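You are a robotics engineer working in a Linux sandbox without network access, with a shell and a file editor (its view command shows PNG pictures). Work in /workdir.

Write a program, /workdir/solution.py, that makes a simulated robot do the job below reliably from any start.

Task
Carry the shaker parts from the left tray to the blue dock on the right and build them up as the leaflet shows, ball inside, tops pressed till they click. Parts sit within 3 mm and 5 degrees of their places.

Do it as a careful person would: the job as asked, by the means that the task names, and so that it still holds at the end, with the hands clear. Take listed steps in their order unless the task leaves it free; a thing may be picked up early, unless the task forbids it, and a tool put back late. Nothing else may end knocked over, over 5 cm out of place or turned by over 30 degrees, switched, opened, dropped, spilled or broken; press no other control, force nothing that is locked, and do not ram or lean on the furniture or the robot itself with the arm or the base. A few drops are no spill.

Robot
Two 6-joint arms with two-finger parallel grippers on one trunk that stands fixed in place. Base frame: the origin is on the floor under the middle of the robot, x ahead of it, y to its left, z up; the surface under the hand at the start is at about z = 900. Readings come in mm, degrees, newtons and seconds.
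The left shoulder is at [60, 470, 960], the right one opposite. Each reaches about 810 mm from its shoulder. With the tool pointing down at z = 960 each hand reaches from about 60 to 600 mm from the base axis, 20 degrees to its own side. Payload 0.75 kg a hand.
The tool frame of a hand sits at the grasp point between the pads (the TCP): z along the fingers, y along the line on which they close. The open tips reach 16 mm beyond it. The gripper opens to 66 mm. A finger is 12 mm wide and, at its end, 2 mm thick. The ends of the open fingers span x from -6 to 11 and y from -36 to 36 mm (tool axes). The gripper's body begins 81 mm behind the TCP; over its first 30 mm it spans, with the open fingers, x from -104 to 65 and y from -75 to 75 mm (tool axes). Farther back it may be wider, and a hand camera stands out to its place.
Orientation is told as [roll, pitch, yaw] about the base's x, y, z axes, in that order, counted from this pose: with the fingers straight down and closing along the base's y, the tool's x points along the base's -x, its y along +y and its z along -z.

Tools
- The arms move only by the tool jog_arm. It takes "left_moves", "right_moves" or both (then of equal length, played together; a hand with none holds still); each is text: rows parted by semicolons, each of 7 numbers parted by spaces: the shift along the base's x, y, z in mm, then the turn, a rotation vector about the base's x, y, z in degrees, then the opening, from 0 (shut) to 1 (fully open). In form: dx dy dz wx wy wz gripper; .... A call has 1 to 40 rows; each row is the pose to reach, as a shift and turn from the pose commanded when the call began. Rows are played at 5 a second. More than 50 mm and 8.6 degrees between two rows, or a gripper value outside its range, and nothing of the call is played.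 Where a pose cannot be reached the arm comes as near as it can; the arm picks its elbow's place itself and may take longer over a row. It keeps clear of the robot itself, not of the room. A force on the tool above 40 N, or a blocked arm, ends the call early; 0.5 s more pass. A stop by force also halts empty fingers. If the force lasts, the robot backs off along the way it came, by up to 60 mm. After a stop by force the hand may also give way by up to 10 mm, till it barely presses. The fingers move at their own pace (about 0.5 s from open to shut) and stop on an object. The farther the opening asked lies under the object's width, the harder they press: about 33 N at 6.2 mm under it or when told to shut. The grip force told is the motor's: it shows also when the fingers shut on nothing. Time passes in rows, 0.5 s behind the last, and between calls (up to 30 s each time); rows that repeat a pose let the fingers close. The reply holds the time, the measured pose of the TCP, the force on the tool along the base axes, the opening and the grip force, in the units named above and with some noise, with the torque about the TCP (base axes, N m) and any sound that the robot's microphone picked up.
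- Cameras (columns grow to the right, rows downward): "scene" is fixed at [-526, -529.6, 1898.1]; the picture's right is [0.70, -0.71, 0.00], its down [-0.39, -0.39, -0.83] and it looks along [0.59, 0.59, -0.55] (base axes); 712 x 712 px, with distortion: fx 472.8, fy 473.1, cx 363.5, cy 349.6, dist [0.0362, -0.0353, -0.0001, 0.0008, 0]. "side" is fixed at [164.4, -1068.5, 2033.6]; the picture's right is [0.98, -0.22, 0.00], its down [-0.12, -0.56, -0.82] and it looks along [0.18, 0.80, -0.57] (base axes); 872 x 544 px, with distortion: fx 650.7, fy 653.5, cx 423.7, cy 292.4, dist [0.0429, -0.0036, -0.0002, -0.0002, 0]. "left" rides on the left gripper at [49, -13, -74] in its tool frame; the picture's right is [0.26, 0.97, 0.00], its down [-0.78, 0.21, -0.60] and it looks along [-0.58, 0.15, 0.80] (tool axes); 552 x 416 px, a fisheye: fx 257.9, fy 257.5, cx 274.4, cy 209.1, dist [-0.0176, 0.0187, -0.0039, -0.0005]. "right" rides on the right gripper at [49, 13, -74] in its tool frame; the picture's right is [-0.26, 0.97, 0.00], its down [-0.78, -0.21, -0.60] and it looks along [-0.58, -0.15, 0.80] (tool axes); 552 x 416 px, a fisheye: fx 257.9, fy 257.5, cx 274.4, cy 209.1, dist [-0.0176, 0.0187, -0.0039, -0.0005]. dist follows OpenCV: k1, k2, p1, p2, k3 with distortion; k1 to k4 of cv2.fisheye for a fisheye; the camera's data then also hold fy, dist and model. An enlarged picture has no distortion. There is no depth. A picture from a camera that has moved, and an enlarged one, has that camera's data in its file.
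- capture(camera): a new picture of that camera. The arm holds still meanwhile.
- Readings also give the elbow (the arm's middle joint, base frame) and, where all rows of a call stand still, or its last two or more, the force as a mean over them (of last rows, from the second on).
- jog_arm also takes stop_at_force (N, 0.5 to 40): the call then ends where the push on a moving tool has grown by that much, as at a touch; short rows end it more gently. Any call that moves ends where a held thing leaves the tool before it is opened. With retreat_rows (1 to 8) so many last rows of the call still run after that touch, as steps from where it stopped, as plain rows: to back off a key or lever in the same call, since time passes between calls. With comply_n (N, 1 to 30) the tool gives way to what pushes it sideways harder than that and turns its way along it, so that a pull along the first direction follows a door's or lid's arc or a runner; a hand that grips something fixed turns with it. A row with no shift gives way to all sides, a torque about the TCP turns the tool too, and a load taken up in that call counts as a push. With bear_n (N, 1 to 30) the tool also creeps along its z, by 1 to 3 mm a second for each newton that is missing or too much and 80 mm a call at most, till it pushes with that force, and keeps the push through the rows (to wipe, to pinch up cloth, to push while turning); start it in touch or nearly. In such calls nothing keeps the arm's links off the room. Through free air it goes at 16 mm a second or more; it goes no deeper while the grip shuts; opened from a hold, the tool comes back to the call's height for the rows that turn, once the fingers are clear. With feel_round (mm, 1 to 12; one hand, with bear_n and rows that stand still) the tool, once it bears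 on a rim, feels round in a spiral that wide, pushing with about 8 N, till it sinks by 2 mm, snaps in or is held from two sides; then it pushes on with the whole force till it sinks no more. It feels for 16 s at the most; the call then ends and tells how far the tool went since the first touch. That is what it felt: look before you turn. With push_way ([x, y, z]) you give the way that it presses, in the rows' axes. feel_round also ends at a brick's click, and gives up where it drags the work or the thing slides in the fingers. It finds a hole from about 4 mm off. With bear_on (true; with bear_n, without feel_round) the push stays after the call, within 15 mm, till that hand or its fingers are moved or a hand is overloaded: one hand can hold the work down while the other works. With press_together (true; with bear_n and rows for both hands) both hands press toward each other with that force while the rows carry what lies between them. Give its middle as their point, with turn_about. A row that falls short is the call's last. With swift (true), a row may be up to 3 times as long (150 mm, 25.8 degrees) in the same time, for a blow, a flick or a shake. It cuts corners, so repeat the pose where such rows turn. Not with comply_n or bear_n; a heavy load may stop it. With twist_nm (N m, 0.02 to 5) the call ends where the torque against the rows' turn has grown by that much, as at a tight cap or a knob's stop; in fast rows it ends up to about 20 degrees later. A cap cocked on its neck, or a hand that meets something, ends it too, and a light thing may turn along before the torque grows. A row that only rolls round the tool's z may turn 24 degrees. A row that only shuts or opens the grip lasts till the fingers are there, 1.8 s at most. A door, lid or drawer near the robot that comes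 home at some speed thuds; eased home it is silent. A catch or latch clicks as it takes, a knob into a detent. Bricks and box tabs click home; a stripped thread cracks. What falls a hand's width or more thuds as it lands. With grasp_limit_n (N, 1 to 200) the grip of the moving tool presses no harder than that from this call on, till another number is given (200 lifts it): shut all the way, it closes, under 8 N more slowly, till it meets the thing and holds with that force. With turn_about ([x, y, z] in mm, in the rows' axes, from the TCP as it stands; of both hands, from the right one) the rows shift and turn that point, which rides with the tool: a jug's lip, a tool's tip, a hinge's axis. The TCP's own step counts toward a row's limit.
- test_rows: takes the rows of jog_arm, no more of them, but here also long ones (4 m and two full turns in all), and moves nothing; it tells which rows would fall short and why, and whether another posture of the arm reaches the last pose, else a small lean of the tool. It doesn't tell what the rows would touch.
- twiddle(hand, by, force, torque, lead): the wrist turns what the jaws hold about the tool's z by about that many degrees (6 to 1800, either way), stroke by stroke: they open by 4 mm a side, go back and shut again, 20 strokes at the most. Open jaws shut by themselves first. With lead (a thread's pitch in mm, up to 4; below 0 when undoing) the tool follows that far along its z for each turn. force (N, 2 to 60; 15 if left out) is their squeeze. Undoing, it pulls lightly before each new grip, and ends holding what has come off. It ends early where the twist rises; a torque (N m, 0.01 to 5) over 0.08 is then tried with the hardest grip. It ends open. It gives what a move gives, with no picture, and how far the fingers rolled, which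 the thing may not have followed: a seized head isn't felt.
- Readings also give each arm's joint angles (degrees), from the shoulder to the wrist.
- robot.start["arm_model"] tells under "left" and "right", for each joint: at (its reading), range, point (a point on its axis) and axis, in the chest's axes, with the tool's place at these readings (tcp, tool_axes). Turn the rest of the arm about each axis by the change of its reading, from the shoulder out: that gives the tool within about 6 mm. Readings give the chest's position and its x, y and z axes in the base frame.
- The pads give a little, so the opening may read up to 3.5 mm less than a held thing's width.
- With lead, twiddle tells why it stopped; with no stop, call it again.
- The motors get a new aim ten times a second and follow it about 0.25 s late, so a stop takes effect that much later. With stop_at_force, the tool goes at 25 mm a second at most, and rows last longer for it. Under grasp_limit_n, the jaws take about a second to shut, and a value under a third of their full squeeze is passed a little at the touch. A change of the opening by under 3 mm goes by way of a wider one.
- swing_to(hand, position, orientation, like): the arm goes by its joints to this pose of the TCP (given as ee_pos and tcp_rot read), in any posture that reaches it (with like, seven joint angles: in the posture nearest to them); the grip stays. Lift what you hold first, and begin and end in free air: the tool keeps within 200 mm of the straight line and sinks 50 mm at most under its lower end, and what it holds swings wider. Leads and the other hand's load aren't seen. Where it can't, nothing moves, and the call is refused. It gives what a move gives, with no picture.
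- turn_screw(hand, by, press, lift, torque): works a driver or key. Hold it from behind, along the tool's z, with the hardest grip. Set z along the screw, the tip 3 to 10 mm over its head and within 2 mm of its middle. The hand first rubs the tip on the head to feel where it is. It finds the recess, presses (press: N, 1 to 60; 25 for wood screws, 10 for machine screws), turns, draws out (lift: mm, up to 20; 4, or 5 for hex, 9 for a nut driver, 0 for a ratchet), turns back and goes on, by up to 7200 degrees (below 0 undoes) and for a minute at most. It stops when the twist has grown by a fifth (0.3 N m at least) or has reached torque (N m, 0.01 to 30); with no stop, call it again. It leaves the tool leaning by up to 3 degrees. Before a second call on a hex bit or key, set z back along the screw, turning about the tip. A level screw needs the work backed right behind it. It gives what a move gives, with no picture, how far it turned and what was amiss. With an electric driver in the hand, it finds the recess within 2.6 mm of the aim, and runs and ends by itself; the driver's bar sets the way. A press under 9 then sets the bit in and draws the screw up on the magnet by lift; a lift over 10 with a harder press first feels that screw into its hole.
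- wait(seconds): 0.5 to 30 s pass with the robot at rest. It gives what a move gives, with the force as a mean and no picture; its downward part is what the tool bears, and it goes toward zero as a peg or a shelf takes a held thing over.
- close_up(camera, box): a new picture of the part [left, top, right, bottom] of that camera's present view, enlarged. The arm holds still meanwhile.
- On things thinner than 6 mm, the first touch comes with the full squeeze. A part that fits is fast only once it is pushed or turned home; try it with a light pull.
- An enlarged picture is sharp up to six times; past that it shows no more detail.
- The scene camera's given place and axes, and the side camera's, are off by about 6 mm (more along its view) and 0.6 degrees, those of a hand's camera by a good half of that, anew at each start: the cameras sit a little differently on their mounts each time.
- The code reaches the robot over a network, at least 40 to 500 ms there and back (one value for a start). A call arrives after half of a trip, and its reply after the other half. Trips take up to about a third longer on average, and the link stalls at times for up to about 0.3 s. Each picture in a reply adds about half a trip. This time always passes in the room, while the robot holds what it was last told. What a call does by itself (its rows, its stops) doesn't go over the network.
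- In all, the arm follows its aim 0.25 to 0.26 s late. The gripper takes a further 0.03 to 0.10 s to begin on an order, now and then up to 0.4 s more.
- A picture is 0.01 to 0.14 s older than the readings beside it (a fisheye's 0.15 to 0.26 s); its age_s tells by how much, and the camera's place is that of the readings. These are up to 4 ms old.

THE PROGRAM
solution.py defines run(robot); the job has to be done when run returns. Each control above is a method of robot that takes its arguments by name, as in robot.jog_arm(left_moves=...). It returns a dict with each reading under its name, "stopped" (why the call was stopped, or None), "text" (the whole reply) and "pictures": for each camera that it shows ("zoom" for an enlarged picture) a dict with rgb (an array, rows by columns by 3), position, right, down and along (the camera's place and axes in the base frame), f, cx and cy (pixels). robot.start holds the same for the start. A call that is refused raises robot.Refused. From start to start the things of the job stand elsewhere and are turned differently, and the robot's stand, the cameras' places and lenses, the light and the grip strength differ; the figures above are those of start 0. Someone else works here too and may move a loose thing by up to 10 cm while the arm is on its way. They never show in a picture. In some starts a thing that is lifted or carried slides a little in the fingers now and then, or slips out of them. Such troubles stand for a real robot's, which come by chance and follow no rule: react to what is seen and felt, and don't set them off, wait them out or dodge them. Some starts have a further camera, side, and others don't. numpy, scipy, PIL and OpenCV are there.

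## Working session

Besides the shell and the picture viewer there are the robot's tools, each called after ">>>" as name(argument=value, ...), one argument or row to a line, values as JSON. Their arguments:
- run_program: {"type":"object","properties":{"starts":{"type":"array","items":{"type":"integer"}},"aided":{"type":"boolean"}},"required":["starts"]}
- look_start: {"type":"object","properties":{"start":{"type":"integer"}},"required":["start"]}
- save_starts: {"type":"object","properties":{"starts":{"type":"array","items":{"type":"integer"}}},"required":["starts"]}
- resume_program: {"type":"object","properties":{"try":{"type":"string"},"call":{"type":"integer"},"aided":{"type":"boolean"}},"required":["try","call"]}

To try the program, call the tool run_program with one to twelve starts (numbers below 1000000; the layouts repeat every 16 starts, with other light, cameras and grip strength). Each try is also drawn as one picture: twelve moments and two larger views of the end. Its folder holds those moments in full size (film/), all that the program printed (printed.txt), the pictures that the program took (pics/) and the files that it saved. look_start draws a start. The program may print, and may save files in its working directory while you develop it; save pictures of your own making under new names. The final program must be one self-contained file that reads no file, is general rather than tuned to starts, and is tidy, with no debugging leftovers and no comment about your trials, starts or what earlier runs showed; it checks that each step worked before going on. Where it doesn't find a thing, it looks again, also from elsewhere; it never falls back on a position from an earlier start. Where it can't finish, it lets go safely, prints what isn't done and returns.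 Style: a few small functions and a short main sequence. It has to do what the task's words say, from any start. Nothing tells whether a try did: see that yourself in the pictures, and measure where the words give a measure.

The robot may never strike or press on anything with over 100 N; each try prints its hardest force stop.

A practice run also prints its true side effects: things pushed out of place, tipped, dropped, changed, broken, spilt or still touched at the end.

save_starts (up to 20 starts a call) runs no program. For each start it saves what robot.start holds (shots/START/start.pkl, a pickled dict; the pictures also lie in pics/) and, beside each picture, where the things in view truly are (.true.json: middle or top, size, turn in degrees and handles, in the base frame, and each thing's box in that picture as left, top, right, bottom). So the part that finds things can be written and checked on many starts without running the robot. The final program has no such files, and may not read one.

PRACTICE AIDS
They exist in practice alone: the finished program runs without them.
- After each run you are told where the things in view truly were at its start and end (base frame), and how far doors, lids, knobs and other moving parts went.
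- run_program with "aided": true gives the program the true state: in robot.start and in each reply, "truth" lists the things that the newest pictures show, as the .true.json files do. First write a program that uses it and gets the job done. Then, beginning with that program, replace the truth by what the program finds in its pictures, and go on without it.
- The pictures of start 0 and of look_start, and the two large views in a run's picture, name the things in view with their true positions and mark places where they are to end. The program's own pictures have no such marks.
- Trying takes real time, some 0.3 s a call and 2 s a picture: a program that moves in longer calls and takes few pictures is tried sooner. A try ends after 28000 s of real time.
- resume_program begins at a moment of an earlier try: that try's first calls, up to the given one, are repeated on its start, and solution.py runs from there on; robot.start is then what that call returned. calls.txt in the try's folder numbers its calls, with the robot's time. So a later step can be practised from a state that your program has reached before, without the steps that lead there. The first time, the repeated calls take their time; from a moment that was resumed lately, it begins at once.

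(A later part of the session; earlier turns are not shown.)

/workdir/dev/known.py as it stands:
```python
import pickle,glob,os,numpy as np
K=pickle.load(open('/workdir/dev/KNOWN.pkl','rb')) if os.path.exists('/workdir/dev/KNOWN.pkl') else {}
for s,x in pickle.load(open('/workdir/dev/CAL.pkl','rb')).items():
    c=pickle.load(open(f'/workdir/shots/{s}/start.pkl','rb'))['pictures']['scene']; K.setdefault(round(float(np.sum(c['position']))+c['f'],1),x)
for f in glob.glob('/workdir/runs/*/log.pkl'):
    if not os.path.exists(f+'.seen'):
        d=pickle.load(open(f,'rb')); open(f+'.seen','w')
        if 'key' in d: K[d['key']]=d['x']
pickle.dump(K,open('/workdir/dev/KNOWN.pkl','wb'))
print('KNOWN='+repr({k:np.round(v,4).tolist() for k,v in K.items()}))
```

>>> run_program(
  starts=[17612,17613,17614,17615,17616,17617,17618,17619,17620,17621,17622,17623],
)

```text
start 17612: the program ran to its end; ended at 1334 s after 770 calls; force stops 0; side effects: none; picture: runs/074_start17612/film.png
truly, at the start (base frame, mm): shaker tin middle [309.0, 379.0, 957.0], turned 9.0 degrees; chilling ball middle [513.0, 366.0, 916.0], turned -16.0 degrees; copper jigger middle [492.0, 101.0, 935.0], turned -179.0 degrees; strainer top middle [330.0, 206.0, 930.0], turned -144.0 degrees; shaker cap middle [445.0, -11.0, 911.0], turned 32.0 degrees; drying tray middle [341.0, 296.0, 906.0], turned -91.0 degrees; shaker dock middle [370.0, -370.0, 920.0], turned -90.0 degrees; plastic cup middle [350.0, 510.0, 944.0], turned -90.0 degrees; plastic cup middle [460.0, 510.0, 944.0], turned 10.0 degrees; lane two send button middle [571.0, 202.0, 902.0], slid to -0.0 (shut 0.0, open 2.0); plastic cup middle [310.0, 610.0, 944.0], turned 60.0 degrees; lane five send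 button middle [579.0, -494.0, 902.0], slid to -0.0 (shut 0.0, open 2.0); plastic cup middle [420.0, 600.0, 944.0], turned -40.0 degrees; lane one send button middle [600.0, 437.0, 902.0], slid to -0.0 (shut 0.0, open 2.0); sponge middle [320.0, -810.0, 916.0]; lane four send button middle [561.0, -261.0, 902.0], slid to -0.0 (shut 0.0, open 2.0)
truly, at the end (base frame, mm): shaker tin middle [371.0, -338.0, 969.0], turned -53.0 degrees; chilling ball middle [372.0, -338.0, 936.0], turned -103.0 degrees; copper jigger middle [369.0, -415.0, 951.0], turned 142.0 degrees; strainer top middle [371.0, -338.0, 1039.0], turned 155.0 degrees; shaker cap middle [371.0, -338.0, 1062.0], turned 6.0 degrees; plastic cup middle [350.0, 510.0, 944.0], turned -90.0 degrees; shaker dock middle [370.0, -370.0, 920.0], turned -90.0 degrees; plastic cup middle [310.0, 610.0, 944.0], turned 60.0 degrees; drying tray middle [341.0, 296.0, 906.0], turned -91.0 degrees; plastic cup middle [460.0, 510.0, 944.0], turned 10.0 degrees; plastic cup middle [420.0, 600.0, 944.0], turned -40.0 degrees; tall glass middle [350.0, 740.0, 975.0], turned -90.0 degrees; lid middle [530.0, 750.0, 1129.0], turned -70.0 degrees
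truly, parts that move: lane two send button slides from 0 (shut) to 2 (open) mm: -0 at the start, -0 to -0 on the way, -0 at the end; lane five send button slides from 0 (shut) to 2 (open) mm: -0 at the start, -0 to -0 on the way, -0 at the end; lane one send button slides from 0 (shut) to 2 (open) mm: -0 at the start, -0 to -0 on the way, -0 at the end; lane four send button slides from 0 (shut) to 2 (open) mm: -0 at the start, -0 to -0 on the way, -0 at the end; lane three send button slides from 0 (shut) to 2 (open) mm: -0 at the start, -0 to -0 on the way, -0 at the end; shaker lid turns from 0 (shut) to 100 (open) degrees: 100 at the start, 100 to 100 on the way, 100 at the end
Mishap: the left arm was stopped: stopped in row 10 (left hand): the held thing left the tool; the commanded pose is now the measured one.
The shaker is built.

start 17613: the program ran to its end; ended at 973 s after 711 calls; force stops 0; side effects: none; picture: runs/074_start17613/film.png
truly, at the start (base frame, mm): shaker tin middle [519.0, 508.0, 953.0], turned 141.0 degrees; chilling ball middle [344.0, 567.0, 916.0], turned 13.0 degrees; copper jigger middle [362.0, 400.0, 939.0], turned -82.0 degrees; strainer top middle [380.0, 249.0, 930.0], turned -70.0 degrees; shaker cap middle [361.0, 338.0, 915.0], turned -59.0 degrees; drying tray middle [383.0, 346.0, 906.0], turned -70.0 degrees; plastic cup middle [350.0, 611.0, 944.0], turned -90.0 degrees; shaker dock middle [370.0, -270.0, 920.0], turned -90.0 degrees; sponge middle [320.0, -710.0, 916.0]; plastic cup middle [460.0, 610.0, 944.0], turned 10.0 degrees; plastic cup middle [310.0, 710.0, 944.0], turned 60.0 degrees; lane five send button middle [579.0, -394.0, 902.0], slid to -0.0 (shut 0.0, open 2.0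); plastic cup middle [420.0, 700.0, 944.0], turned -40.0 degrees; lane two send button middle [571.0, 302.0, 902.0], slid to -0.0 (shut 0.0, open 2.0); lane six send button middle [613.0, -627.0, 902.0], slid to -0.0 (shut 0.0, open 2.0); lane one send button middle [600.0, 537.0, 902.0], slid to -0.0 (shut 0.0, open 2.0)
truly, at the end (base frame, mm): shaker tin middle [371.0, -238.0, 969.0], turned 79.0 degrees; chilling ball middle [373.0, -238.0, 936.0], turned -142.0 degrees; copper jigger middle [369.0, -315.0, 951.0], turned -96.0 degrees; strainer top middle [371.0, -238.0, 1039.0], turned -92.0 degrees; shaker cap middle [371.0, -238.0, 1062.0], turned -42.0 degrees; plastic cup middle [351.0, 612.0, 944.0], turned -88.0 degrees; drying tray middle [383.0, 346.0, 906.0], turned -70.0 degrees; shaker dock middle [370.0, -270.0, 920.0], turned -90.0 degrees; plastic cup middle [460.0, 610.0, 944.0], turned 10.0 degrees; plastic cup middle [310.0, 710.0, 944.0], turned 60.0 degrees; sponge middle [320.0, -710.0, 916.0]; plastic cup middle [420.0, 700.0, 944.0], turned -40.0 degrees
truly, parts that move: lane five send button slides from 0 (shut) to 2 (open) mm: -0 at the start, -0 to -0 on the way, -0 at the end; lane two send button slides from 0 (shut) to 2 (open) mm: -0 at the start, -0 to -0 on the way, -0 at the end; lane six send button slides from 0 (shut) to 2 (open) mm: -0 at the start, -0 to -0 on the way, -0 at the end; lane one send button slides from 0 (shut) to 2 (open) mm: -0 at the start, -0 to -0 on the way, -0 at the end; lane four send button slides from 0 (shut) to 2 (open) mm: -0 at the start, -0 to -0 on the way, -0 at the end; lane three send button slides from 0 (shut) to 2 (open) mm: -0 at the start, -0 to -0 on the way, -0 at the end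; shaker lid turns from 0 (shut) to 100 (open) degrees: 100 at the start, 100 to 100 on the way, 100 at the end
The shaker is built.

start 17614: the program ran to its end; ended at 1406 s after 786 calls; force stops 0; side effects: none; picture: runs/074_start17614/film.png
truly, at the start (base frame, mm): shaker tin middle [386.0, 380.0, 957.0], turned -172.0 degrees; chilling ball middle [554.0, 337.0, 916.0], turned -53.0 degrees; copper jigger middle [472.0, 89.0, 935.0], turned -81.0 degrees; strainer top middle [382.0, 235.0, 930.0], turned -104.0 degrees; shaker cap middle [541.0, 183.0, 911.0], turned -36.0 degrees; drying tray middle [403.0, 289.0, 906.0], turned -90.0 degrees; shaker dock middle [420.0, -370.0, 920.0], turned -90.0 degrees; plastic cup middle [400.0, 510.0, 944.0], turned -90.0 degrees; plastic cup middle [510.0, 510.0, 944.0], turned 10.0 degrees; plastic cup middle [360.0, 610.0, 944.0], turned 60.0 degrees; lane two send button middle [621.0, 202.0, 902.0], slid to -0.0 (shut 0.0, open 2.0); plastic cup middle [470.0, 600.0, 944.0], turned -40.0 degrees; lane five send button middle [629.0, -494.0, 902.0], slid to -0.0 (shut 0.0, open 2.0); sponge middle [370.0, -810.0, 916.0]; lane one send button middle [650.0, 437.0, 902.0], slid to -0.0 (shut 0.0, open 2.0)
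truly, at the end (base frame, mm): shaker tin middle [421.0, -338.0, 969.0], turned 123.0 degrees; chilling ball middle [423.0, -338.0, 936.0], turned -107.0 degrees; copper jigger middle [420.0, -414.0, 951.0], turned -55.0 degrees; strainer top middle [421.0, -338.0, 1039.0], turned -161.0 degrees; shaker cap middle [421.0, -338.0, 1062.0], turned -103.0 degrees; plastic cup middle [400.0, 510.0, 944.0], turned -90.0 degrees; plastic cup middle [360.0, 610.0, 944.0], turned 60.0 degrees; shaker dock middle [420.0, -370.0, 920.0], turned -90.0 degrees; drying tray middle [403.0, 289.0, 906.0], turned -90.0 degrees; plastic cup middle [510.0, 510.0, 944.0], turned 10.0 degrees; plastic cup middle [470.0, 600.0, 944.0], turned -40.0 degrees; tall glass middle [400.0, 740.0, 975.0], turned -90.0 degrees
truly, parts that move: lane two send button slides from 0 (shut) to 2 (open) mm: -0 at the start, -0 to -0 on the way, -0 at the end; lane five send button slides from 0 (shut) to 2 (open) mm: -0 at the start, -0 to -0 on the way, -0 at the end; lane one send button slides from 0 (shut) to 2 (open) mm: -0 at the start, -0 to -0 on the way, -0 at the end; lane four send button slides from 0 (shut) to 2 (open) mm: -0 at the start, -0 to -0 on the way, -0 at the end; lane three send button slides from 0 (shut) to 2 (open) mm: -0 at the start, -0 to -0 on the way, -0 at the end; lane six send button slides from 0 (shut) to 2 (open) mm: -0 at the start, -0 to -0 on the way, -0 at the end; shaker lid turns from 0 (shut) to 100 (open) degrees: 100 at the start, 100 to 100 on the way, 100 at the end
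Mishap: the tin does not show where it was expected.
The shaker is built.

start 17615: the program ran to its end; ended at 987 s after 669 calls; force stops 0; side effects: none; picture: runs/074_start17615/film.png
truly, at the start (base frame, mm): shaker tin middle [343.0, 303.0, 957.0], turned -156.0 degrees; chilling ball middle [470.0, 307.0, 920.0], turned -164.0 degrees; copper jigger middle [562.0, 233.0, 935.0], turned -171.0 degrees; strainer top middle [370.0, 145.0, 930.0], turned -90.0 degrees; shaker cap middle [325.0, 24.0, 911.0], turned -3.0 degrees; drying tray middle [405.0, 235.0, 906.0], turned -90.0 degrees; plastic cup middle [400.0, 460.0, 944.0], turned -90.0 degrees; lane three send button middle [607.0, -80.0, 902.0], slid to -0.0 (shut 0.0, open 2.0); plastic cup middle [510.0, 460.0, 944.0], turned 10.0 degrees; plastic cup middle [360.0, 560.0, 944.0], turned 60.0 degrees; lane two send button middle [621.0, 152.0, 902.0], slid to -0.0 (shut 0.0, open 2.0); plastic cup middle [470.0, 550.0, 944.0], turned -40.0 degrees; shaker dock middle [420.0, -420.0, 920.0], turned -90.0 degrees
truly, at the end (base frame, mm): shaker tin middle [421.0, -388.0, 969.0], turned 146.0 degrees; chilling ball middle [421.0, -389.0, 936.0], turned 109.0 degrees; copper jigger middle [421.0, -465.0, 951.0], turned 151.0 degrees; strainer top middle [421.0, -388.0, 1039.0], turned -142.0 degrees; shaker cap middle [421.0, -388.0, 1062.0], turned -59.0 degrees; plastic cup middle [400.0, 460.0, 944.0], turned -90.0 degrees; plastic cup middle [360.0, 560.0, 944.0], turned 60.0 degrees; shaker dock middle [420.0, -420.0, 920.0], turned -90.0 degrees; plastic cup middle [470.0, 550.0, 944.0], turned -40.0 degrees; plastic cup middle [510.0, 460.0, 944.0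], turned 10.0 degrees; tall glass middle [400.0, 690.0, 975.0], turned -90.0 degrees; drying tray middle [405.0, 235.0, 906.0], turned -90.0 degrees; lid middle [580.0, 700.0, 1129.0], turned -70.0 degrees
truly, parts that move: lane three send button slides from 0 (shut) to 2 (open) mm: -0 at the start, -0 to -0 on the way, -0 at the end; lane two send button slides from 0 (shut) to 2 (open) mm: -0 at the start, -0 to -0 on the way, -0 at the end; lane four send button slides from 0 (shut) to 2 (open) mm: -0 at the start, -0 to -0 on the way, -0 at the end; lane five send button slides from 0 (shut) to 2 (open) mm: -0 at the start, -0 to -0 on the way, -0 at the end; lane six send button slides from 0 (shut) to 2 (open) mm: -0 at the start, -0 to -0 on the way, -0 at the end; lane one send button slides from 0 (shut) to 2 (open) mm: -0 at the start, -0 to -0 on the way, -0 at the end
The shaker is built.

start 17616: the program ran to its end; ended at 1172 s after 698 calls; force stops 0; side effects: none; picture: runs/074_start17616/film.png
truly, at the start (base frame, mm): shaker tin middle [351.0, 403.0, 957.0], turned -86.0 degrees; chilling ball middle [452.0, 402.0, 920.0], turned -67.0 degrees; copper jigger middle [394.0, 336.0, 939.0], turned 103.0 degrees; strainer top middle [365.0, 209.0, 930.0], turned -6.0 degrees; shaker cap middle [574.0, 373.0, 911.0], turned 25.0 degrees; plastic cup middle [400.0, 510.0, 944.0], turned -90.0 degrees; shaker dock middle [420.0, -370.0, 920.0], turned -90.0 degrees; plastic cup middle [360.0, 610.0, 944.0], turned 60.0 degrees; drying tray middle [402.0, 311.0, 906.0], turned -86.0 degrees; plastic cup middle [510.0, 510.0, 944.0], turned 10.0 degrees; plastic cup middle [470.0, 600.0, 944.0], turned -40.0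 degrees; tall glass middle [400.0, 740.0, 975.0], turned -90.0 degrees; lane five send button middle [629.0, -494.0, 902.0], slid to -0.0 (shut 0.0, open 2.0); sponge middle [370.0, -810.0, 916.0]; lid middle [580.0, 750.0, 1129.0], turned -70.0 degrees; jigger middle [600.0, 630.0, 944.0], turned -90.0 degrees
truly, at the end (base frame, mm): shaker tin middle [420.0, -337.0, 969.0], turned -127.0 degrees; chilling ball middle [419.0, -336.0, 936.0], turned 23.0 degrees; copper jigger middle [420.0, -414.0, 951.0], turned 66.0 degrees; strainer top middle [420.0, -337.0, 1039.0], turned -56.0 degrees; shaker cap middle [420.0, -337.0, 1062.0], turned -55.0 degrees; plastic cup middle [400.0, 510.0, 944.0], turned -90.0 degrees; plastic cup middle [360.0, 610.0, 944.0], turned 60.0 degrees; shaker dock middle [420.0, -370.0, 920.0], turned -90.0 degrees; drying tray middle [402.0, 311.0, 906.0], turned -86.0 degrees; plastic cup middle [510.0, 510.0, 944.0], turned 10.0 degrees; plastic cup middle [470.0, 600.0, 944.0], turned -40.0 degrees; tall glass middle [400.0, 740.0, 975.0], turned -90.0 degrees
truly, parts that move: lane five send button slides from 0 (shut) to 2 (open) mm: -0 at the start, -0 to -0 on the way, -0 at the end; lane four send button slides from 0 (shut) to 2 (open) mm: -0 at the start, -0 to -0 on the way, -0 at the end; lane three send button slides from 0 (shut) to 2 (open) mm: -0 at the start, -0 to -0 on the way, -0 at the end; lane two send button slides from 0 (shut) to 2 (open) mm: -0 at the start, -0 to -0 on the way, -0 at the end; lane one send button slides from 0 (shut) to 2 (open) mm: -0 at the start, -0 to -0 on the way, -0 at the end; shaker lid turns from 0 (shut) to 100 (open) degrees: 100 at the start, 100 to 100 on the way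, 100 at the end
The shaker is built.

start 17617: the program ran to its end; ended at 1245 s after 727 calls; force stops 0; side effects: none; picture: runs/074_start17617/film.png
truly, at the start (base frame, mm): shaker tin middle [588.0, 390.0, 953.0], turned 57.0 degrees; chilling ball middle [487.0, 454.0, 920.0], turned 18.0 degrees; copper jigger middle [537.0, 42.0, 935.0], turned 157.0 degrees; strainer top middle [447.0, 254.0, 930.0], turned -135.0 degrees; shaker cap middle [376.0, 454.0, 915.0], turned 140.0 degrees; drying tray middle [447.0, 341.0, 906.0], turned -90.0 degrees; shaker dock middle [470.0, -320.0, 920.0], turned -90.0 degrees; plastic cup middle [450.0, 560.0, 944.0], turned -90.0 degrees; sponge middle [420.0, -760.0, 916.0]; plastic cup middle [560.0, 560.0, 944.0], turned 10.0 degrees; plastic cup middle [410.0, 660.0, 944.0], turned 60.0 degrees
truly, at the end (base frame, mm): shaker tin middle [471.0, -288.0, 969.0], turned -8.0 degrees; chilling ball middle [470.0, -289.0, 936.0], turned -156.0 degrees; copper jigger middle [470.0, -365.0, 951.0], turned 143.0 degrees; strainer top middle [471.0, -288.0, 1039.0], turned -172.0 degrees; shaker cap middle [471.0, -288.0, 1062.0], turned -52.0 degrees; plastic cup middle [450.0, 560.0, 944.0], turned -90.0 degrees; shaker dock middle [470.0, -320.0, 920.0], turned -90.0 degrees; drying tray middle [447.0, 341.0, 906.0], turned -90.0 degrees; plastic cup middle [410.0, 660.0, 944.0], turned 60.0 degrees; plastic cup middle [560.0, 560.0, 944.0], turned 10.0 degrees; plastic cup middle [520.0, 650.0, 944.0], turned -40.0 degrees
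truly, parts that move: lane four send button slides from 0 (shut) to 2 (open) mm: -0 at the start, -0 to -0 on the way, -0 at the end; lane five send button slides from 0 (shut) to 2 (open) mm: -0 at the start, -0 to -0 on the way, -0 at the end; lane three send button slides from 0 (shut) to 2 (open) mm: -0 at the start, -0 to -0 on the way, -0 at the end; lane six send button slides from 0 (shut) to 2 (open) mm: -0 at the start, -0 to -0 on the way, -0 at the end; lane two send button slides from 0 (shut) to 2 (open) mm: -0 at the start, -0 to -0 on the way, -0 at the end; lane one send button slides from 0 (shut) to 2 (open) mm: -0 at the start, -0 to -0 on the way, -0 at the end; shaker lid turns from 0 (shut) to 100 (open) degrees: 100 at the start, 100 to 100 on the way, 100 at the end
The shaker is built.

start 17618: the program ran to its end; ended at 1128 s after 726 calls; force stops 0; side effects: none; picture: runs/074_start17618/film.png
truly, at the start (base frame, mm): shaker tin middle [421.0, 320.0, 957.0], turned -156.0 degrees; chilling ball middle [514.0, 359.0, 916.0], turned 33.0 degrees; copper jigger middle [301.0, 334.0, 939.0], turned 41.0 degrees; strainer top middle [407.0, 167.0, 926.0], turned 40.0 degrees; shaker cap middle [240.0, 415.0, 911.0], turned -57.0 degrees; drying tray middle [355.0, 385.0, 906.0], turned -90.0 degrees; plastic cup middle [350.0, 610.0, 944.0], turned -90.0 degrees; shaker dock middle [370.0, -270.0, 920.0], turned -90.0 degrees; plastic cup middle [460.0, 610.0, 944.0], turned 10.0 degrees; sponge middle [320.0, -710.0, 916.0]; lane two send button middle [571.0, 302.0, 902.0], slid to -0.0 (shut 0.0, open 2.0); plastic cup middle [310.0, 710.0, 944.0], turned 60.0 degrees; lane five send button middle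 [579.0, -394.0, 902.0], slid to -0.0 (shut 0.0, open 2.0); plastic cup middle [420.0, 700.0, 944.0], turned -40.0 degrees; lane one send button middle [600.0, 537.0, 902.0], slid to -0.0 (shut 0.0, open 2.0); lane six send button middle [613.0, -627.0, 902.0], slid to -0.0 (shut 0.0, open 2.0)
truly, at the end (base frame, mm): shaker tin middle [371.0, -237.0, 969.0], turned 161.0 degrees; chilling ball middle [372.0, -235.0, 936.0], turned -30.0 degrees; copper jigger middle [369.0, -315.0, 951.0], turned 55.0 degrees; strainer top middle [371.0, -237.0, 1039.0], turned 5.0 degrees; shaker cap middle [371.0, -237.0, 1064.0], turned -137.0 degrees; drying tray middle [355.0, 385.0, 906.0], turned -90.0 degrees; plastic cup middle [350.0, 610.0, 944.0], turned -90.0 degrees; shaker dock middle [370.0, -270.0, 920.0], turned -90.0 degrees; plastic cup middle [460.0, 610.0, 944.0], turned 10.0 degrees; plastic cup middle [310.0, 710.0, 944.0], turned 60.0 degrees; sponge middle [320.0, -710.0, 916.0]; plastic cup middle [420.0, 700.0, 944.0], turned -40.0 degrees; lane five send button middle [579.0, -394.0, 902.0], slid to -0.0 (shut 0.0, open 2.0)
truly, parts that move: lane two send button slides from 0 (shut) to 2 (open) mm: -0 at the start, -0 to -0 on the way, -0 at the end; lane five send button slides from 0 (shut) to 2 (open) mm: -0 at the start, -0 to -0 on the way, -0 at the end; lane one send button slides from 0 (shut) to 2 (open) mm: -0 at the start, -0 to -0 on the way, -0 at the end; lane six send button slides from 0 (shut) to 2 (open) mm: -0 at the start, -0 to -0 on the way, -0 at the end; lane four send button slides from 0 (shut) to 2 (open) mm: -0 at the start, -0 to -0 on the way, -0 at the end; lane three send button slides from 0 (shut) to 2 (open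) mm: -0 at the start, -0 to -0 on the way, -0 at the end
The shaker is built.

start 17619: the program ran to its end; ended at 929 s after 571 calls; force stops 0; side effects: none; picture: runs/074_start17619/film.png
truly, at the start (base frame, mm): shaker tin middle [252.0, 371.0, 953.0], turned -40.0 degrees; chilling ball middle [361.0, 292.0, 920.0], turned -59.0 degrees; copper jigger middle [431.0, -8.0, 935.0], turned 92.0 degrees; strainer top middle [288.0, 87.0, 930.0], turned -110.0 degrees; shaker cap middle [362.0, 66.0, 915.0], turned -100.0 degrees; drying tray middle [341.0, 177.0, 906.0], turned -89.0 degrees; plastic cup middle [350.0, 410.0, 944.0], turned -90.0 degrees; plastic cup middle [460.0, 410.0, 944.0], turned 10.0 degrees; lane three send button middle [557.0, -130.0, 902.0], slid to -0.0 (shut 0.0, open 2.0); plastic cup middle [310.0, 510.0, 944.0], turned 60.0 degrees; lane two send button middle [571.0, 102.0, 902.0], slid to -0.0 (shut 0.0, open 2.0); plastic cup middle [420.0, 500.0, 944.0], turned -40.0 degrees; lane one send button middle [600.0, 336.0, 902.0], slid to -0.0 (shut 0.0, open 2.0)
truly, at the end (base frame, mm): shaker tin middle [370.0, -438.0, 969.0], turned 164.0 degrees; chilling ball middle [370.0, -437.0, 936.0], turned 107.0 degrees; copper jigger middle [369.0, -515.0, 951.0], turned 124.0 degrees; strainer top middle [370.0, -438.0, 1039.0], turned -162.0 degrees; shaker cap middle [370.0, -438.0, 1062.0], turned -169.0 degrees; plastic cup middle [310.0, 510.0, 944.0], turned 60.0 degrees; plastic cup middle [350.0, 410.0, 944.0], turned -90.0 degrees; shaker dock middle [370.0, -470.0, 920.0], turned -90.0 degrees; plastic cup middle [420.0, 500.0, 944.0], turned -40.0 degrees; tall glass middle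 [350.0, 640.0, 975.0], turned -90.0 degrees; plastic cup middle [460.0, 410.0, 944.0], turned 10.0 degrees; lid middle [530.0, 650.0, 1129.0], turned -70.0 degrees; drying tray middle [341.0, 177.0, 906.0], turned -89.0 degrees; orange juice bottle middle [530.0, 650.0, 1016.0], turned -70.0 degrees; jigger middle [550.0, 530.0, 944.0], turned -90.0 degrees; lane four send button middle [561.0, -362.0, 902.0], slid to -0.0 (shut 0.0, open 2.0)
truly, parts that move: lane three send button slides from 0 (shut) to 2 (open) mm: -0 at the start, -0 to -0 on the way, -0 at the end; lane two send button slides from 0 (shut) to 2 (open) mm: -0 at the start, -0 to -0 on the way, -0 at the end; lane one send button slides from 0 (shut) to 2 (open) mm: -0 at the start, -0 to -0 on the way, -0 at the end; lane four send button slides from 0 (shut) to 2 (open) mm: -0 at the start, -0 to -0 on the way, -0 at the end; lane five send button slides from 0 (shut) to 2 (open) mm: -0 at the start, -0 to -0 on the way, -0 at the end
The shaker is built.

start 17620: the program ran to its end; ended at 1071 s after 789 calls; force stops 0; side effects: none; picture: runs/074_start17620/film.png
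truly, at the start (base frame, mm): shaker tin middle [360.0, 380.0, 957.0], turned -90.0 degrees; chilling ball middle [456.0, 403.0, 920.0], turned -147.0 degrees; copper jigger middle [534.0, 162.0, 935.0], turned -84.0 degrees; strainer top middle [372.0, 227.0, 930.0], turned 91.0 degrees; shaker cap middle [285.0, 202.0, 911.0], turned 43.0 degrees; drying tray middle [405.0, 285.0, 906.0], turned -90.0 degrees; plastic cup middle [400.0, 510.0, 944.0], turned -90.0 degrees; shaker dock middle [420.0, -370.0, 920.0], turned -90.0 degrees; plastic cup middle [510.0, 510.0, 944.0], turned 10.0 degrees; plastic cup middle [360.0, 610.0, 944.0], turned 60.0 degrees; plastic cup middle [470.0, 600.0, 944.0], turned -40.0 degrees; lane two send button middle [621.0, 202.0, 902.0], slid to -0.0 (shut 0.0, open 2.0); lane one send button middle [650.0, 437.0, 902.0], slid to -0.0 (shut 0.0, open 2.0); lane five send button middle [629.0, -494.0, 902.0], slid to -0.0 (shut 0.0, open 2.0); sponge middle [370.0, -810.0, 916.0]; jigger middle [600.0, 630.0, 944.0], turned -90.0 degrees
truly, at the end (base frame, mm): shaker tin middle [421.0, -338.0, 969.0], turned 166.0 degrees; chilling ball middle [420.0, -338.0, 936.0], turned 58.0 degrees; copper jigger middle [420.0, -414.0, 951.0], turned -82.0 degrees; strainer top middle [421.0, -338.0, 1039.0], turned 33.0 degrees; shaker cap middle [421.0, -338.0, 1062.0], turned -53.0 degrees; plastic cup middle [400.0, 510.0, 944.0], turned -90.0 degrees; plastic cup middle [360.0, 610.0, 944.0], turned 60.0 degrees; shaker dock middle [420.0, -370.0, 920.0], turned -90.0 degrees; drying tray middle [405.0, 285.0, 906.0], turned -90.0 degrees; plastic cup middle [510.0, 510.0, 944.0], turned 10.0 degrees; plastic cup middle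 [470.0, 600.0, 944.0], turned -40.0 degrees; tall glass middle [400.0, 740.0, 975.0], turned -90.0 degrees
truly, parts that move: lane two send button slides from 0 (shut) to 2 (open) mm: -0 at the start, -0 to -0 on the way, -0 at the end; lane one send button slides from 0 (shut) to 2 (open) mm: -0 at the start, -0 to -0 on the way, -0 at the end; lane five send button slides from 0 (shut) to 2 (open) mm: -0 at the start, -0 to -0 on the way, -0 at the end; lane four send button slides from 0 (shut) to 2 (open) mm: -0 at the start, -0 to -0 on the way, -0 at the end; lane three send button slides from 0 (shut) to 2 (open) mm: -0 at the start, -0 to -0 on the way, -0 at the end; lane six send button slides from 0 (shut) to 2 (open) mm: -0 at the start, -0 to -0 on the way, -0 at the end
Mishap: the tin does not show where it was expected.
The shaker is built.

start 17621: the program ran to its end; ended at 972 s after 715 calls; force stops 0; side effects: none; picture: runs/074_start17621/film.png
truly, at the start (base frame, mm): shaker tin middle [433.0, 377.0, 957.0], turned -18.0 degrees; chilling ball middle [557.0, 342.0, 916.0], turned 44.0 degrees; copper jigger middle [550.0, 192.0, 935.0], turned 174.0 degrees; strainer top middle [365.0, 181.0, 930.0], turned -89.0 degrees; shaker cap middle [406.0, 249.0, 915.0], turned -11.0 degrees; drying tray middle [398.0, 272.0, 906.0], turned -89.0 degrees; plastic cup middle [400.0, 510.0, 944.0], turned -90.0 degrees; shaker dock middle [420.0, -370.0, 920.0], turned -90.0 degrees; plastic cup middle [510.0, 510.0, 944.0], turned 10.0 degrees; plastic cup middle [360.0, 610.0, 944.0], turned 60.0 degrees; plastic cup middle [470.0, 600.0, 944.0], turned -40.0 degrees; lane two send button middle [621.0,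 202.0, 902.0], slid to -0.0 (shut 0.0, open 2.0); lane one send button middle [650.0, 437.0, 902.0], slid to -0.0 (shut 0.0, open 2.0); lane five send button middle [629.0, -494.0, 902.0], slid to -0.0 (shut 0.0, open 2.0); sponge middle [370.0, -810.0, 916.0]; jigger middle [600.0, 630.0, 944.0], turned -90.0 degrees
truly, at the end (base frame, mm): shaker tin middle [421.0, -338.0, 969.0], turned -71.0 degrees; chilling ball middle [422.0, -340.0, 936.0], turned -27.0 degrees; copper jigger middle [420.0, -415.0, 951.0], turned -166.0 degrees; strainer top middle [421.0, -338.0, 1039.0], turned -131.0 degrees; shaker cap middle [421.0, -338.0, 1062.0], turned -76.0 degrees; plastic cup middle [400.0, 510.0, 944.0], turned -90.0 degrees; plastic cup middle [360.0, 610.0, 944.0], turned 60.0 degrees; shaker dock middle [420.0, -370.0, 920.0], turned -90.0 degrees; drying tray middle [398.0, 272.0, 906.0], turned -89.0 degrees; plastic cup middle [510.0, 510.0, 944.0], turned 10.0 degrees; plastic cup middle [470.0, 600.0, 944.0], turned -40.0 degrees; tall glass middle [400.0, 740.0, 975.0], turned -90.0 degrees
truly, parts that move: lane two send button slides from 0 (shut) to 2 (open) mm: -0 at the start, -0 to -0 on the way, -0 at the end; lane one send button slides from 0 (shut) to 2 (open) mm: -0 at the start, -0 to -0 on the way, -0 at the end; lane five send button slides from 0 (shut) to 2 (open) mm: -0 at the start, -0 to -0 on the way, -0 at the end; lane four send button slides from 0 (shut) to 2 (open) mm: -0 at the start, -0 to -0 on the way, -0 at the end; lane three send button slides from 0 (shut) to 2 (open) mm: -0 at the start, -0 to -0 on the way, -0 at the end; lane six send button slides from 0 (shut) to 2 (open) mm: -0 at the start, -0 to -0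 on the way, -0 at the end
Mishap: the tin does not show where it was expected.
The shaker is built.

start 17622: the program ran to its end; ended at 965 s after 715 calls; force stops 0; side effects: none; picture: runs/074_start17622/film.png
truly, at the start (base frame, mm): shaker tin middle [573.0, 245.0, 953.0], turned 57.0 degrees; chilling ball middle [438.0, 339.0, 920.0], turned -12.0 degrees; copper jigger middle [288.0, 140.0, 935.0], turned -180.0 degrees; strainer top middle [417.0, 52.0, 926.0], turned -171.0 degrees; shaker cap middle [528.0, 337.0, 911.0], turned -56.0 degrees; drying tray middle [405.0, 235.0, 906.0], turned -90.0 degrees; plastic cup middle [400.0, 460.0, 944.0], turned -90.0 degrees; plastic cup middle [510.0, 460.0, 944.0], turned 10.0 degrees; plastic cup middle [360.0, 560.0, 944.0], turned 60.0 degrees; plastic cup middle [470.0, 550.0, 944.0], turned -40.0 degrees; lane two send button middle [621.0, 152.0, 902.0], slid to -0.0 (shut 0.0, open 2.0); lane three send button middle [607.0, -80.0, 902.0], slid to -0.0 (shut 0.0, open 2.0); lane one send button middle [650.0, 386.0, 902.0], slid to -0.0 (shut 0.0, open 2.0)
truly, at the end (base frame, mm): shaker tin middle [420.0, -387.0, 969.0], turned -8.0 degrees; chilling ball middle [420.0, -387.0, 936.0], turned 162.0 degrees; copper jigger middle [420.0, -464.0, 951.0], turned 145.0 degrees; strainer top middle [420.0, -387.0, 1039.0], turned 125.0 degrees; shaker cap middle [420.0, -387.0, 1062.0], turned 152.0 degrees; plastic cup middle [400.0, 460.0, 944.0], turned -90.0 degrees; plastic cup middle [360.0, 560.0, 944.0], turned 60.0 degrees; shaker dock middle [420.0, -420.0, 920.0], turned -90.0 degrees; plastic cup middle [470.0, 550.0, 944.0], turned -40.0 degrees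; plastic cup middle [510.0, 460.0, 944.0], turned 10.0 degrees; drying tray middle [405.0, 235.0, 906.0], turned -90.0 degrees; tall glass middle [400.0, 690.0, 975.0], turned -90.0 degrees; lid middle [580.0, 700.0, 1129.0], turned -70.0 degrees
truly, parts that move: lane two send button slides from 0 (shut) to 2 (open) mm: -0 at the start, -0 to -0 on the way, -0 at the end; lane three send button slides from 0 (shut) to 2 (open) mm: -0 at the start, -0 to -0 on the way, -0 at the end; lane one send button slides from 0 (shut) to 2 (open) mm: -0 at the start, -0 to -0 on the way, -0 at the end; lane four send button slides from 0 (shut) to 2 (open) mm: -0 at the start, -0 to -0 on the way, -0 at the end; lane five send button slides from 0 (shut) to 2 (open) mm: -0 at the start, -0 to -0 on the way, -0 at the end; shaker lid turns from 0 (shut) to 100 (open) degrees: 100 at the start, 100 to 100 on the way, 100 at the end; lane six send button slides from 0 (shut) to 2 (open) mm: -0 at the start, -0 to -0 on the way, -0 at the end
Mishap: the strainer does not show where it was expected.
Mishap: the right arm was stopped: stopped in row 17 (right hand): the held thing left the tool; the commanded pose is now the measured one.
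The shaker is built.

start 17623: the program ran to its end; ended at 1151 s after 686 calls; force stops 0; side effects: none; picture: runs/074_start17623/film.png
truly, at the start (base frame, mm): shaker tin middle [442.0, 134.0, 957.0], turned 178.0 degrees; chilling ball middle [566.0, 285.0, 916.0], turned -116.0 degrees; copper jigger middle [379.0, 320.0, 939.0], turned -178.0 degrees; strainer top middle [355.0, 150.0, 930.0], turned -91.0 degrees; shaker cap middle [532.0, 179.0, 911.0], turned 161.0 degrees; drying tray middle [392.0, 240.0, 906.0], turned -91.0 degrees; plastic cup middle [400.0, 460.0, 944.0], turned -90.0 degrees; lane three send button middle [607.0, -80.0, 902.0], slid to -0.0 (shut 0.0, open 2.0); plastic cup middle [510.0, 460.0, 944.0], turned 10.0 degrees; plastic cup middle [360.0, 560.0, 944.0], turned 60.0 degrees; lane two send button middle [621.0, 152.0, 902.0], slid to -0.0 (shut 0.0, open 2.0); plastic cup middle [470.0, 550.0, 944.0], turned -40.0 degrees
truly, at the end (base frame, mm): shaker tin middle [421.0, -388.0, 969.0], turned 124.0 degrees; chilling ball middle [420.0, -388.0, 936.0], turned 178.0 degrees; copper jigger middle [419.0, -465.0, 951.0], turned -145.0 degrees; strainer top middle [421.0, -388.0, 1039.0], turned -138.0 degrees; shaker cap middle [421.0, -388.0, 1062.0], turned 82.0 degrees; plastic cup middle [400.0, 460.0, 944.0], turned -90.0 degrees; plastic cup middle [360.0, 560.0, 944.0], turned 60.0 degrees; shaker dock middle [420.0, -420.0, 920.0], turned -90.0 degrees; plastic cup middle [470.0, 550.0, 944.0], turned -40.0 degrees; plastic cup middle [510.0, 460.0, 944.0], turned 10.0 degrees; drying tray middle [392.0, 240.0, 906.0], turned -91.0 degrees; tall glass middle [400.0, 690.0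, 975.0], turned -90.0 degrees; lid middle [580.0, 700.0, 1129.0], turned -70.0 degrees
truly, parts that move: lane three send button slides from 0 (shut) to 2 (open) mm: -0 at the start, -0 to -0 on the way, -0 at the end; lane two send button slides from 0 (shut) to 2 (open) mm: -0 at the start, -0 to -0 on the way, -0 at the end; lane four send button slides from 0 (shut) to 2 (open) mm: -0 at the start, -0 to -0 on the way, -0 at the end; lane five send button slides from 0 (shut) to 2 (open) mm: -0 at the start, -0 to -0 on the way, -0 at the end; lane one send button slides from 0 (shut) to 2 (open) mm: -0 at the start, -0 to -0 on the way, -0 at the end; lane six send button slides from 0 (shut) to 2 (open) mm: -0 at the start, -0 to -0 on the way, -0 at the end
The shaker is built.
```

```bash
cd /workdir && cmp solution.py solution_074.py && echo same; wc -l solution.py; ls; ls runs 2>/dev/null | tail -5
```

```text
same
1425 solution.py
dev
lay.py
mont.py
pics
runs
shots
solution.py
solution_043.py
solution_052.py
solution_063.py
solution_066.py
solution_074.py
src
src_018
src_027
src_031
src_033
src_043
src_052
src_063
src_066
src_074
src_old
start0
v
074_start17619
074_start17620
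074_start17621
074_start17622
074_start17623
```

```bash
cd /workdir && cat dev/cn3.py; cat dev/peek.py; cat dev/build.sh
```

```text
"""index of picture -> call number and camera place (right side only)"""
import glob,json,os,sys
run,a,b=sys.argv[1],int(sys.argv[2]),int(sys.argv[3])
allf=sorted(glob.glob(f'runs/{run}/pics/*.json'))
fs=[(i,f) for i,f in enumerate(allf) if int(os.path.basename(f).split('_')[0])]
L=[l.split() for l in open(f'runs/{run}/calls.txt') if l[0].isdigit()]
pics=[l[0] for l in L if l[3] in('capture','close_up')]
print(len(fs),len(pics))
print(*[f"{n}=call {c} {[round(v) for v in json.load(open(f))['position']]};" for (n,f),c in zip(fs,pics) if a<=n<=b and json.load(open(f))['position'][1]<-250])
def run(robot):
    r=robot.capture(camera='right'); w=robot.start
    print([(o['name'][-5:],o['centre'],o['tilt'],o['yaw']) for o in r['truth'] if o['name'] in('chilling ball','shaker tin','strainer top','shaker cap') and o['centre'][1]<-200],[w.get('right_'+k) for k in('ee_pos','tcp_rot','width','ft_force')])
cd /workdir
case $1 in
 fast) (cat src/*.py dev/hooks.py; python dev/known.py; [ -n "$2" ] && cat $2) > solution.py;;
 full) cat src/*.py dev/hooks.py $2 > solution.py;;
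 final) cat src/*.py > solution.py;;
esac
python -c "import solution"
```

```bash
cd /workdir && cat runs/074_start17618/printed.txt | tail -30; python dev/cn3.py 074_start17618 60 200; tail -5 runs/074_start17618/calls.txt; ls runs/074_start17618
```

```text
The shaker is built.
144 144
81=call 310 [314, -260, 1133]; 82=call 313 [311, -261, 1125]; 83=call 335 [312, -260, 1100]; 84=call 337 [311, -260, 1099]; 102=call 422 [315, -260, 1159]; 103=call 439 [312, -262, 1132]; 104=call 446 [268, -289, 1200]; 105=call 469 [268, -290, 1199]; 122=call 543 [312, -261, 1179]; 123=call 546 [311, -260, 1167]; 124=call 564 [312, -258, 1138]; 125=call 571 [268, -288, 1222]; 126=call 615 [268, -287, 1223]; 143=call 692 [357, -378, 1083]; 144=call 695 [357, -378, 1074]; 145=call 713 [356, -378, 1045]; 146=call 722 [235, -357, 1148]; 147=call 725 [265, -290, 1224];
722 1119.3 s close_up
723 1122.5 s jog_arm
724 1123.7 s wait
725 1124.0 s close_up
726 1127.6 s jog_arm
calls.txt
film
film.png
pics
printed.txt
solution.py
```

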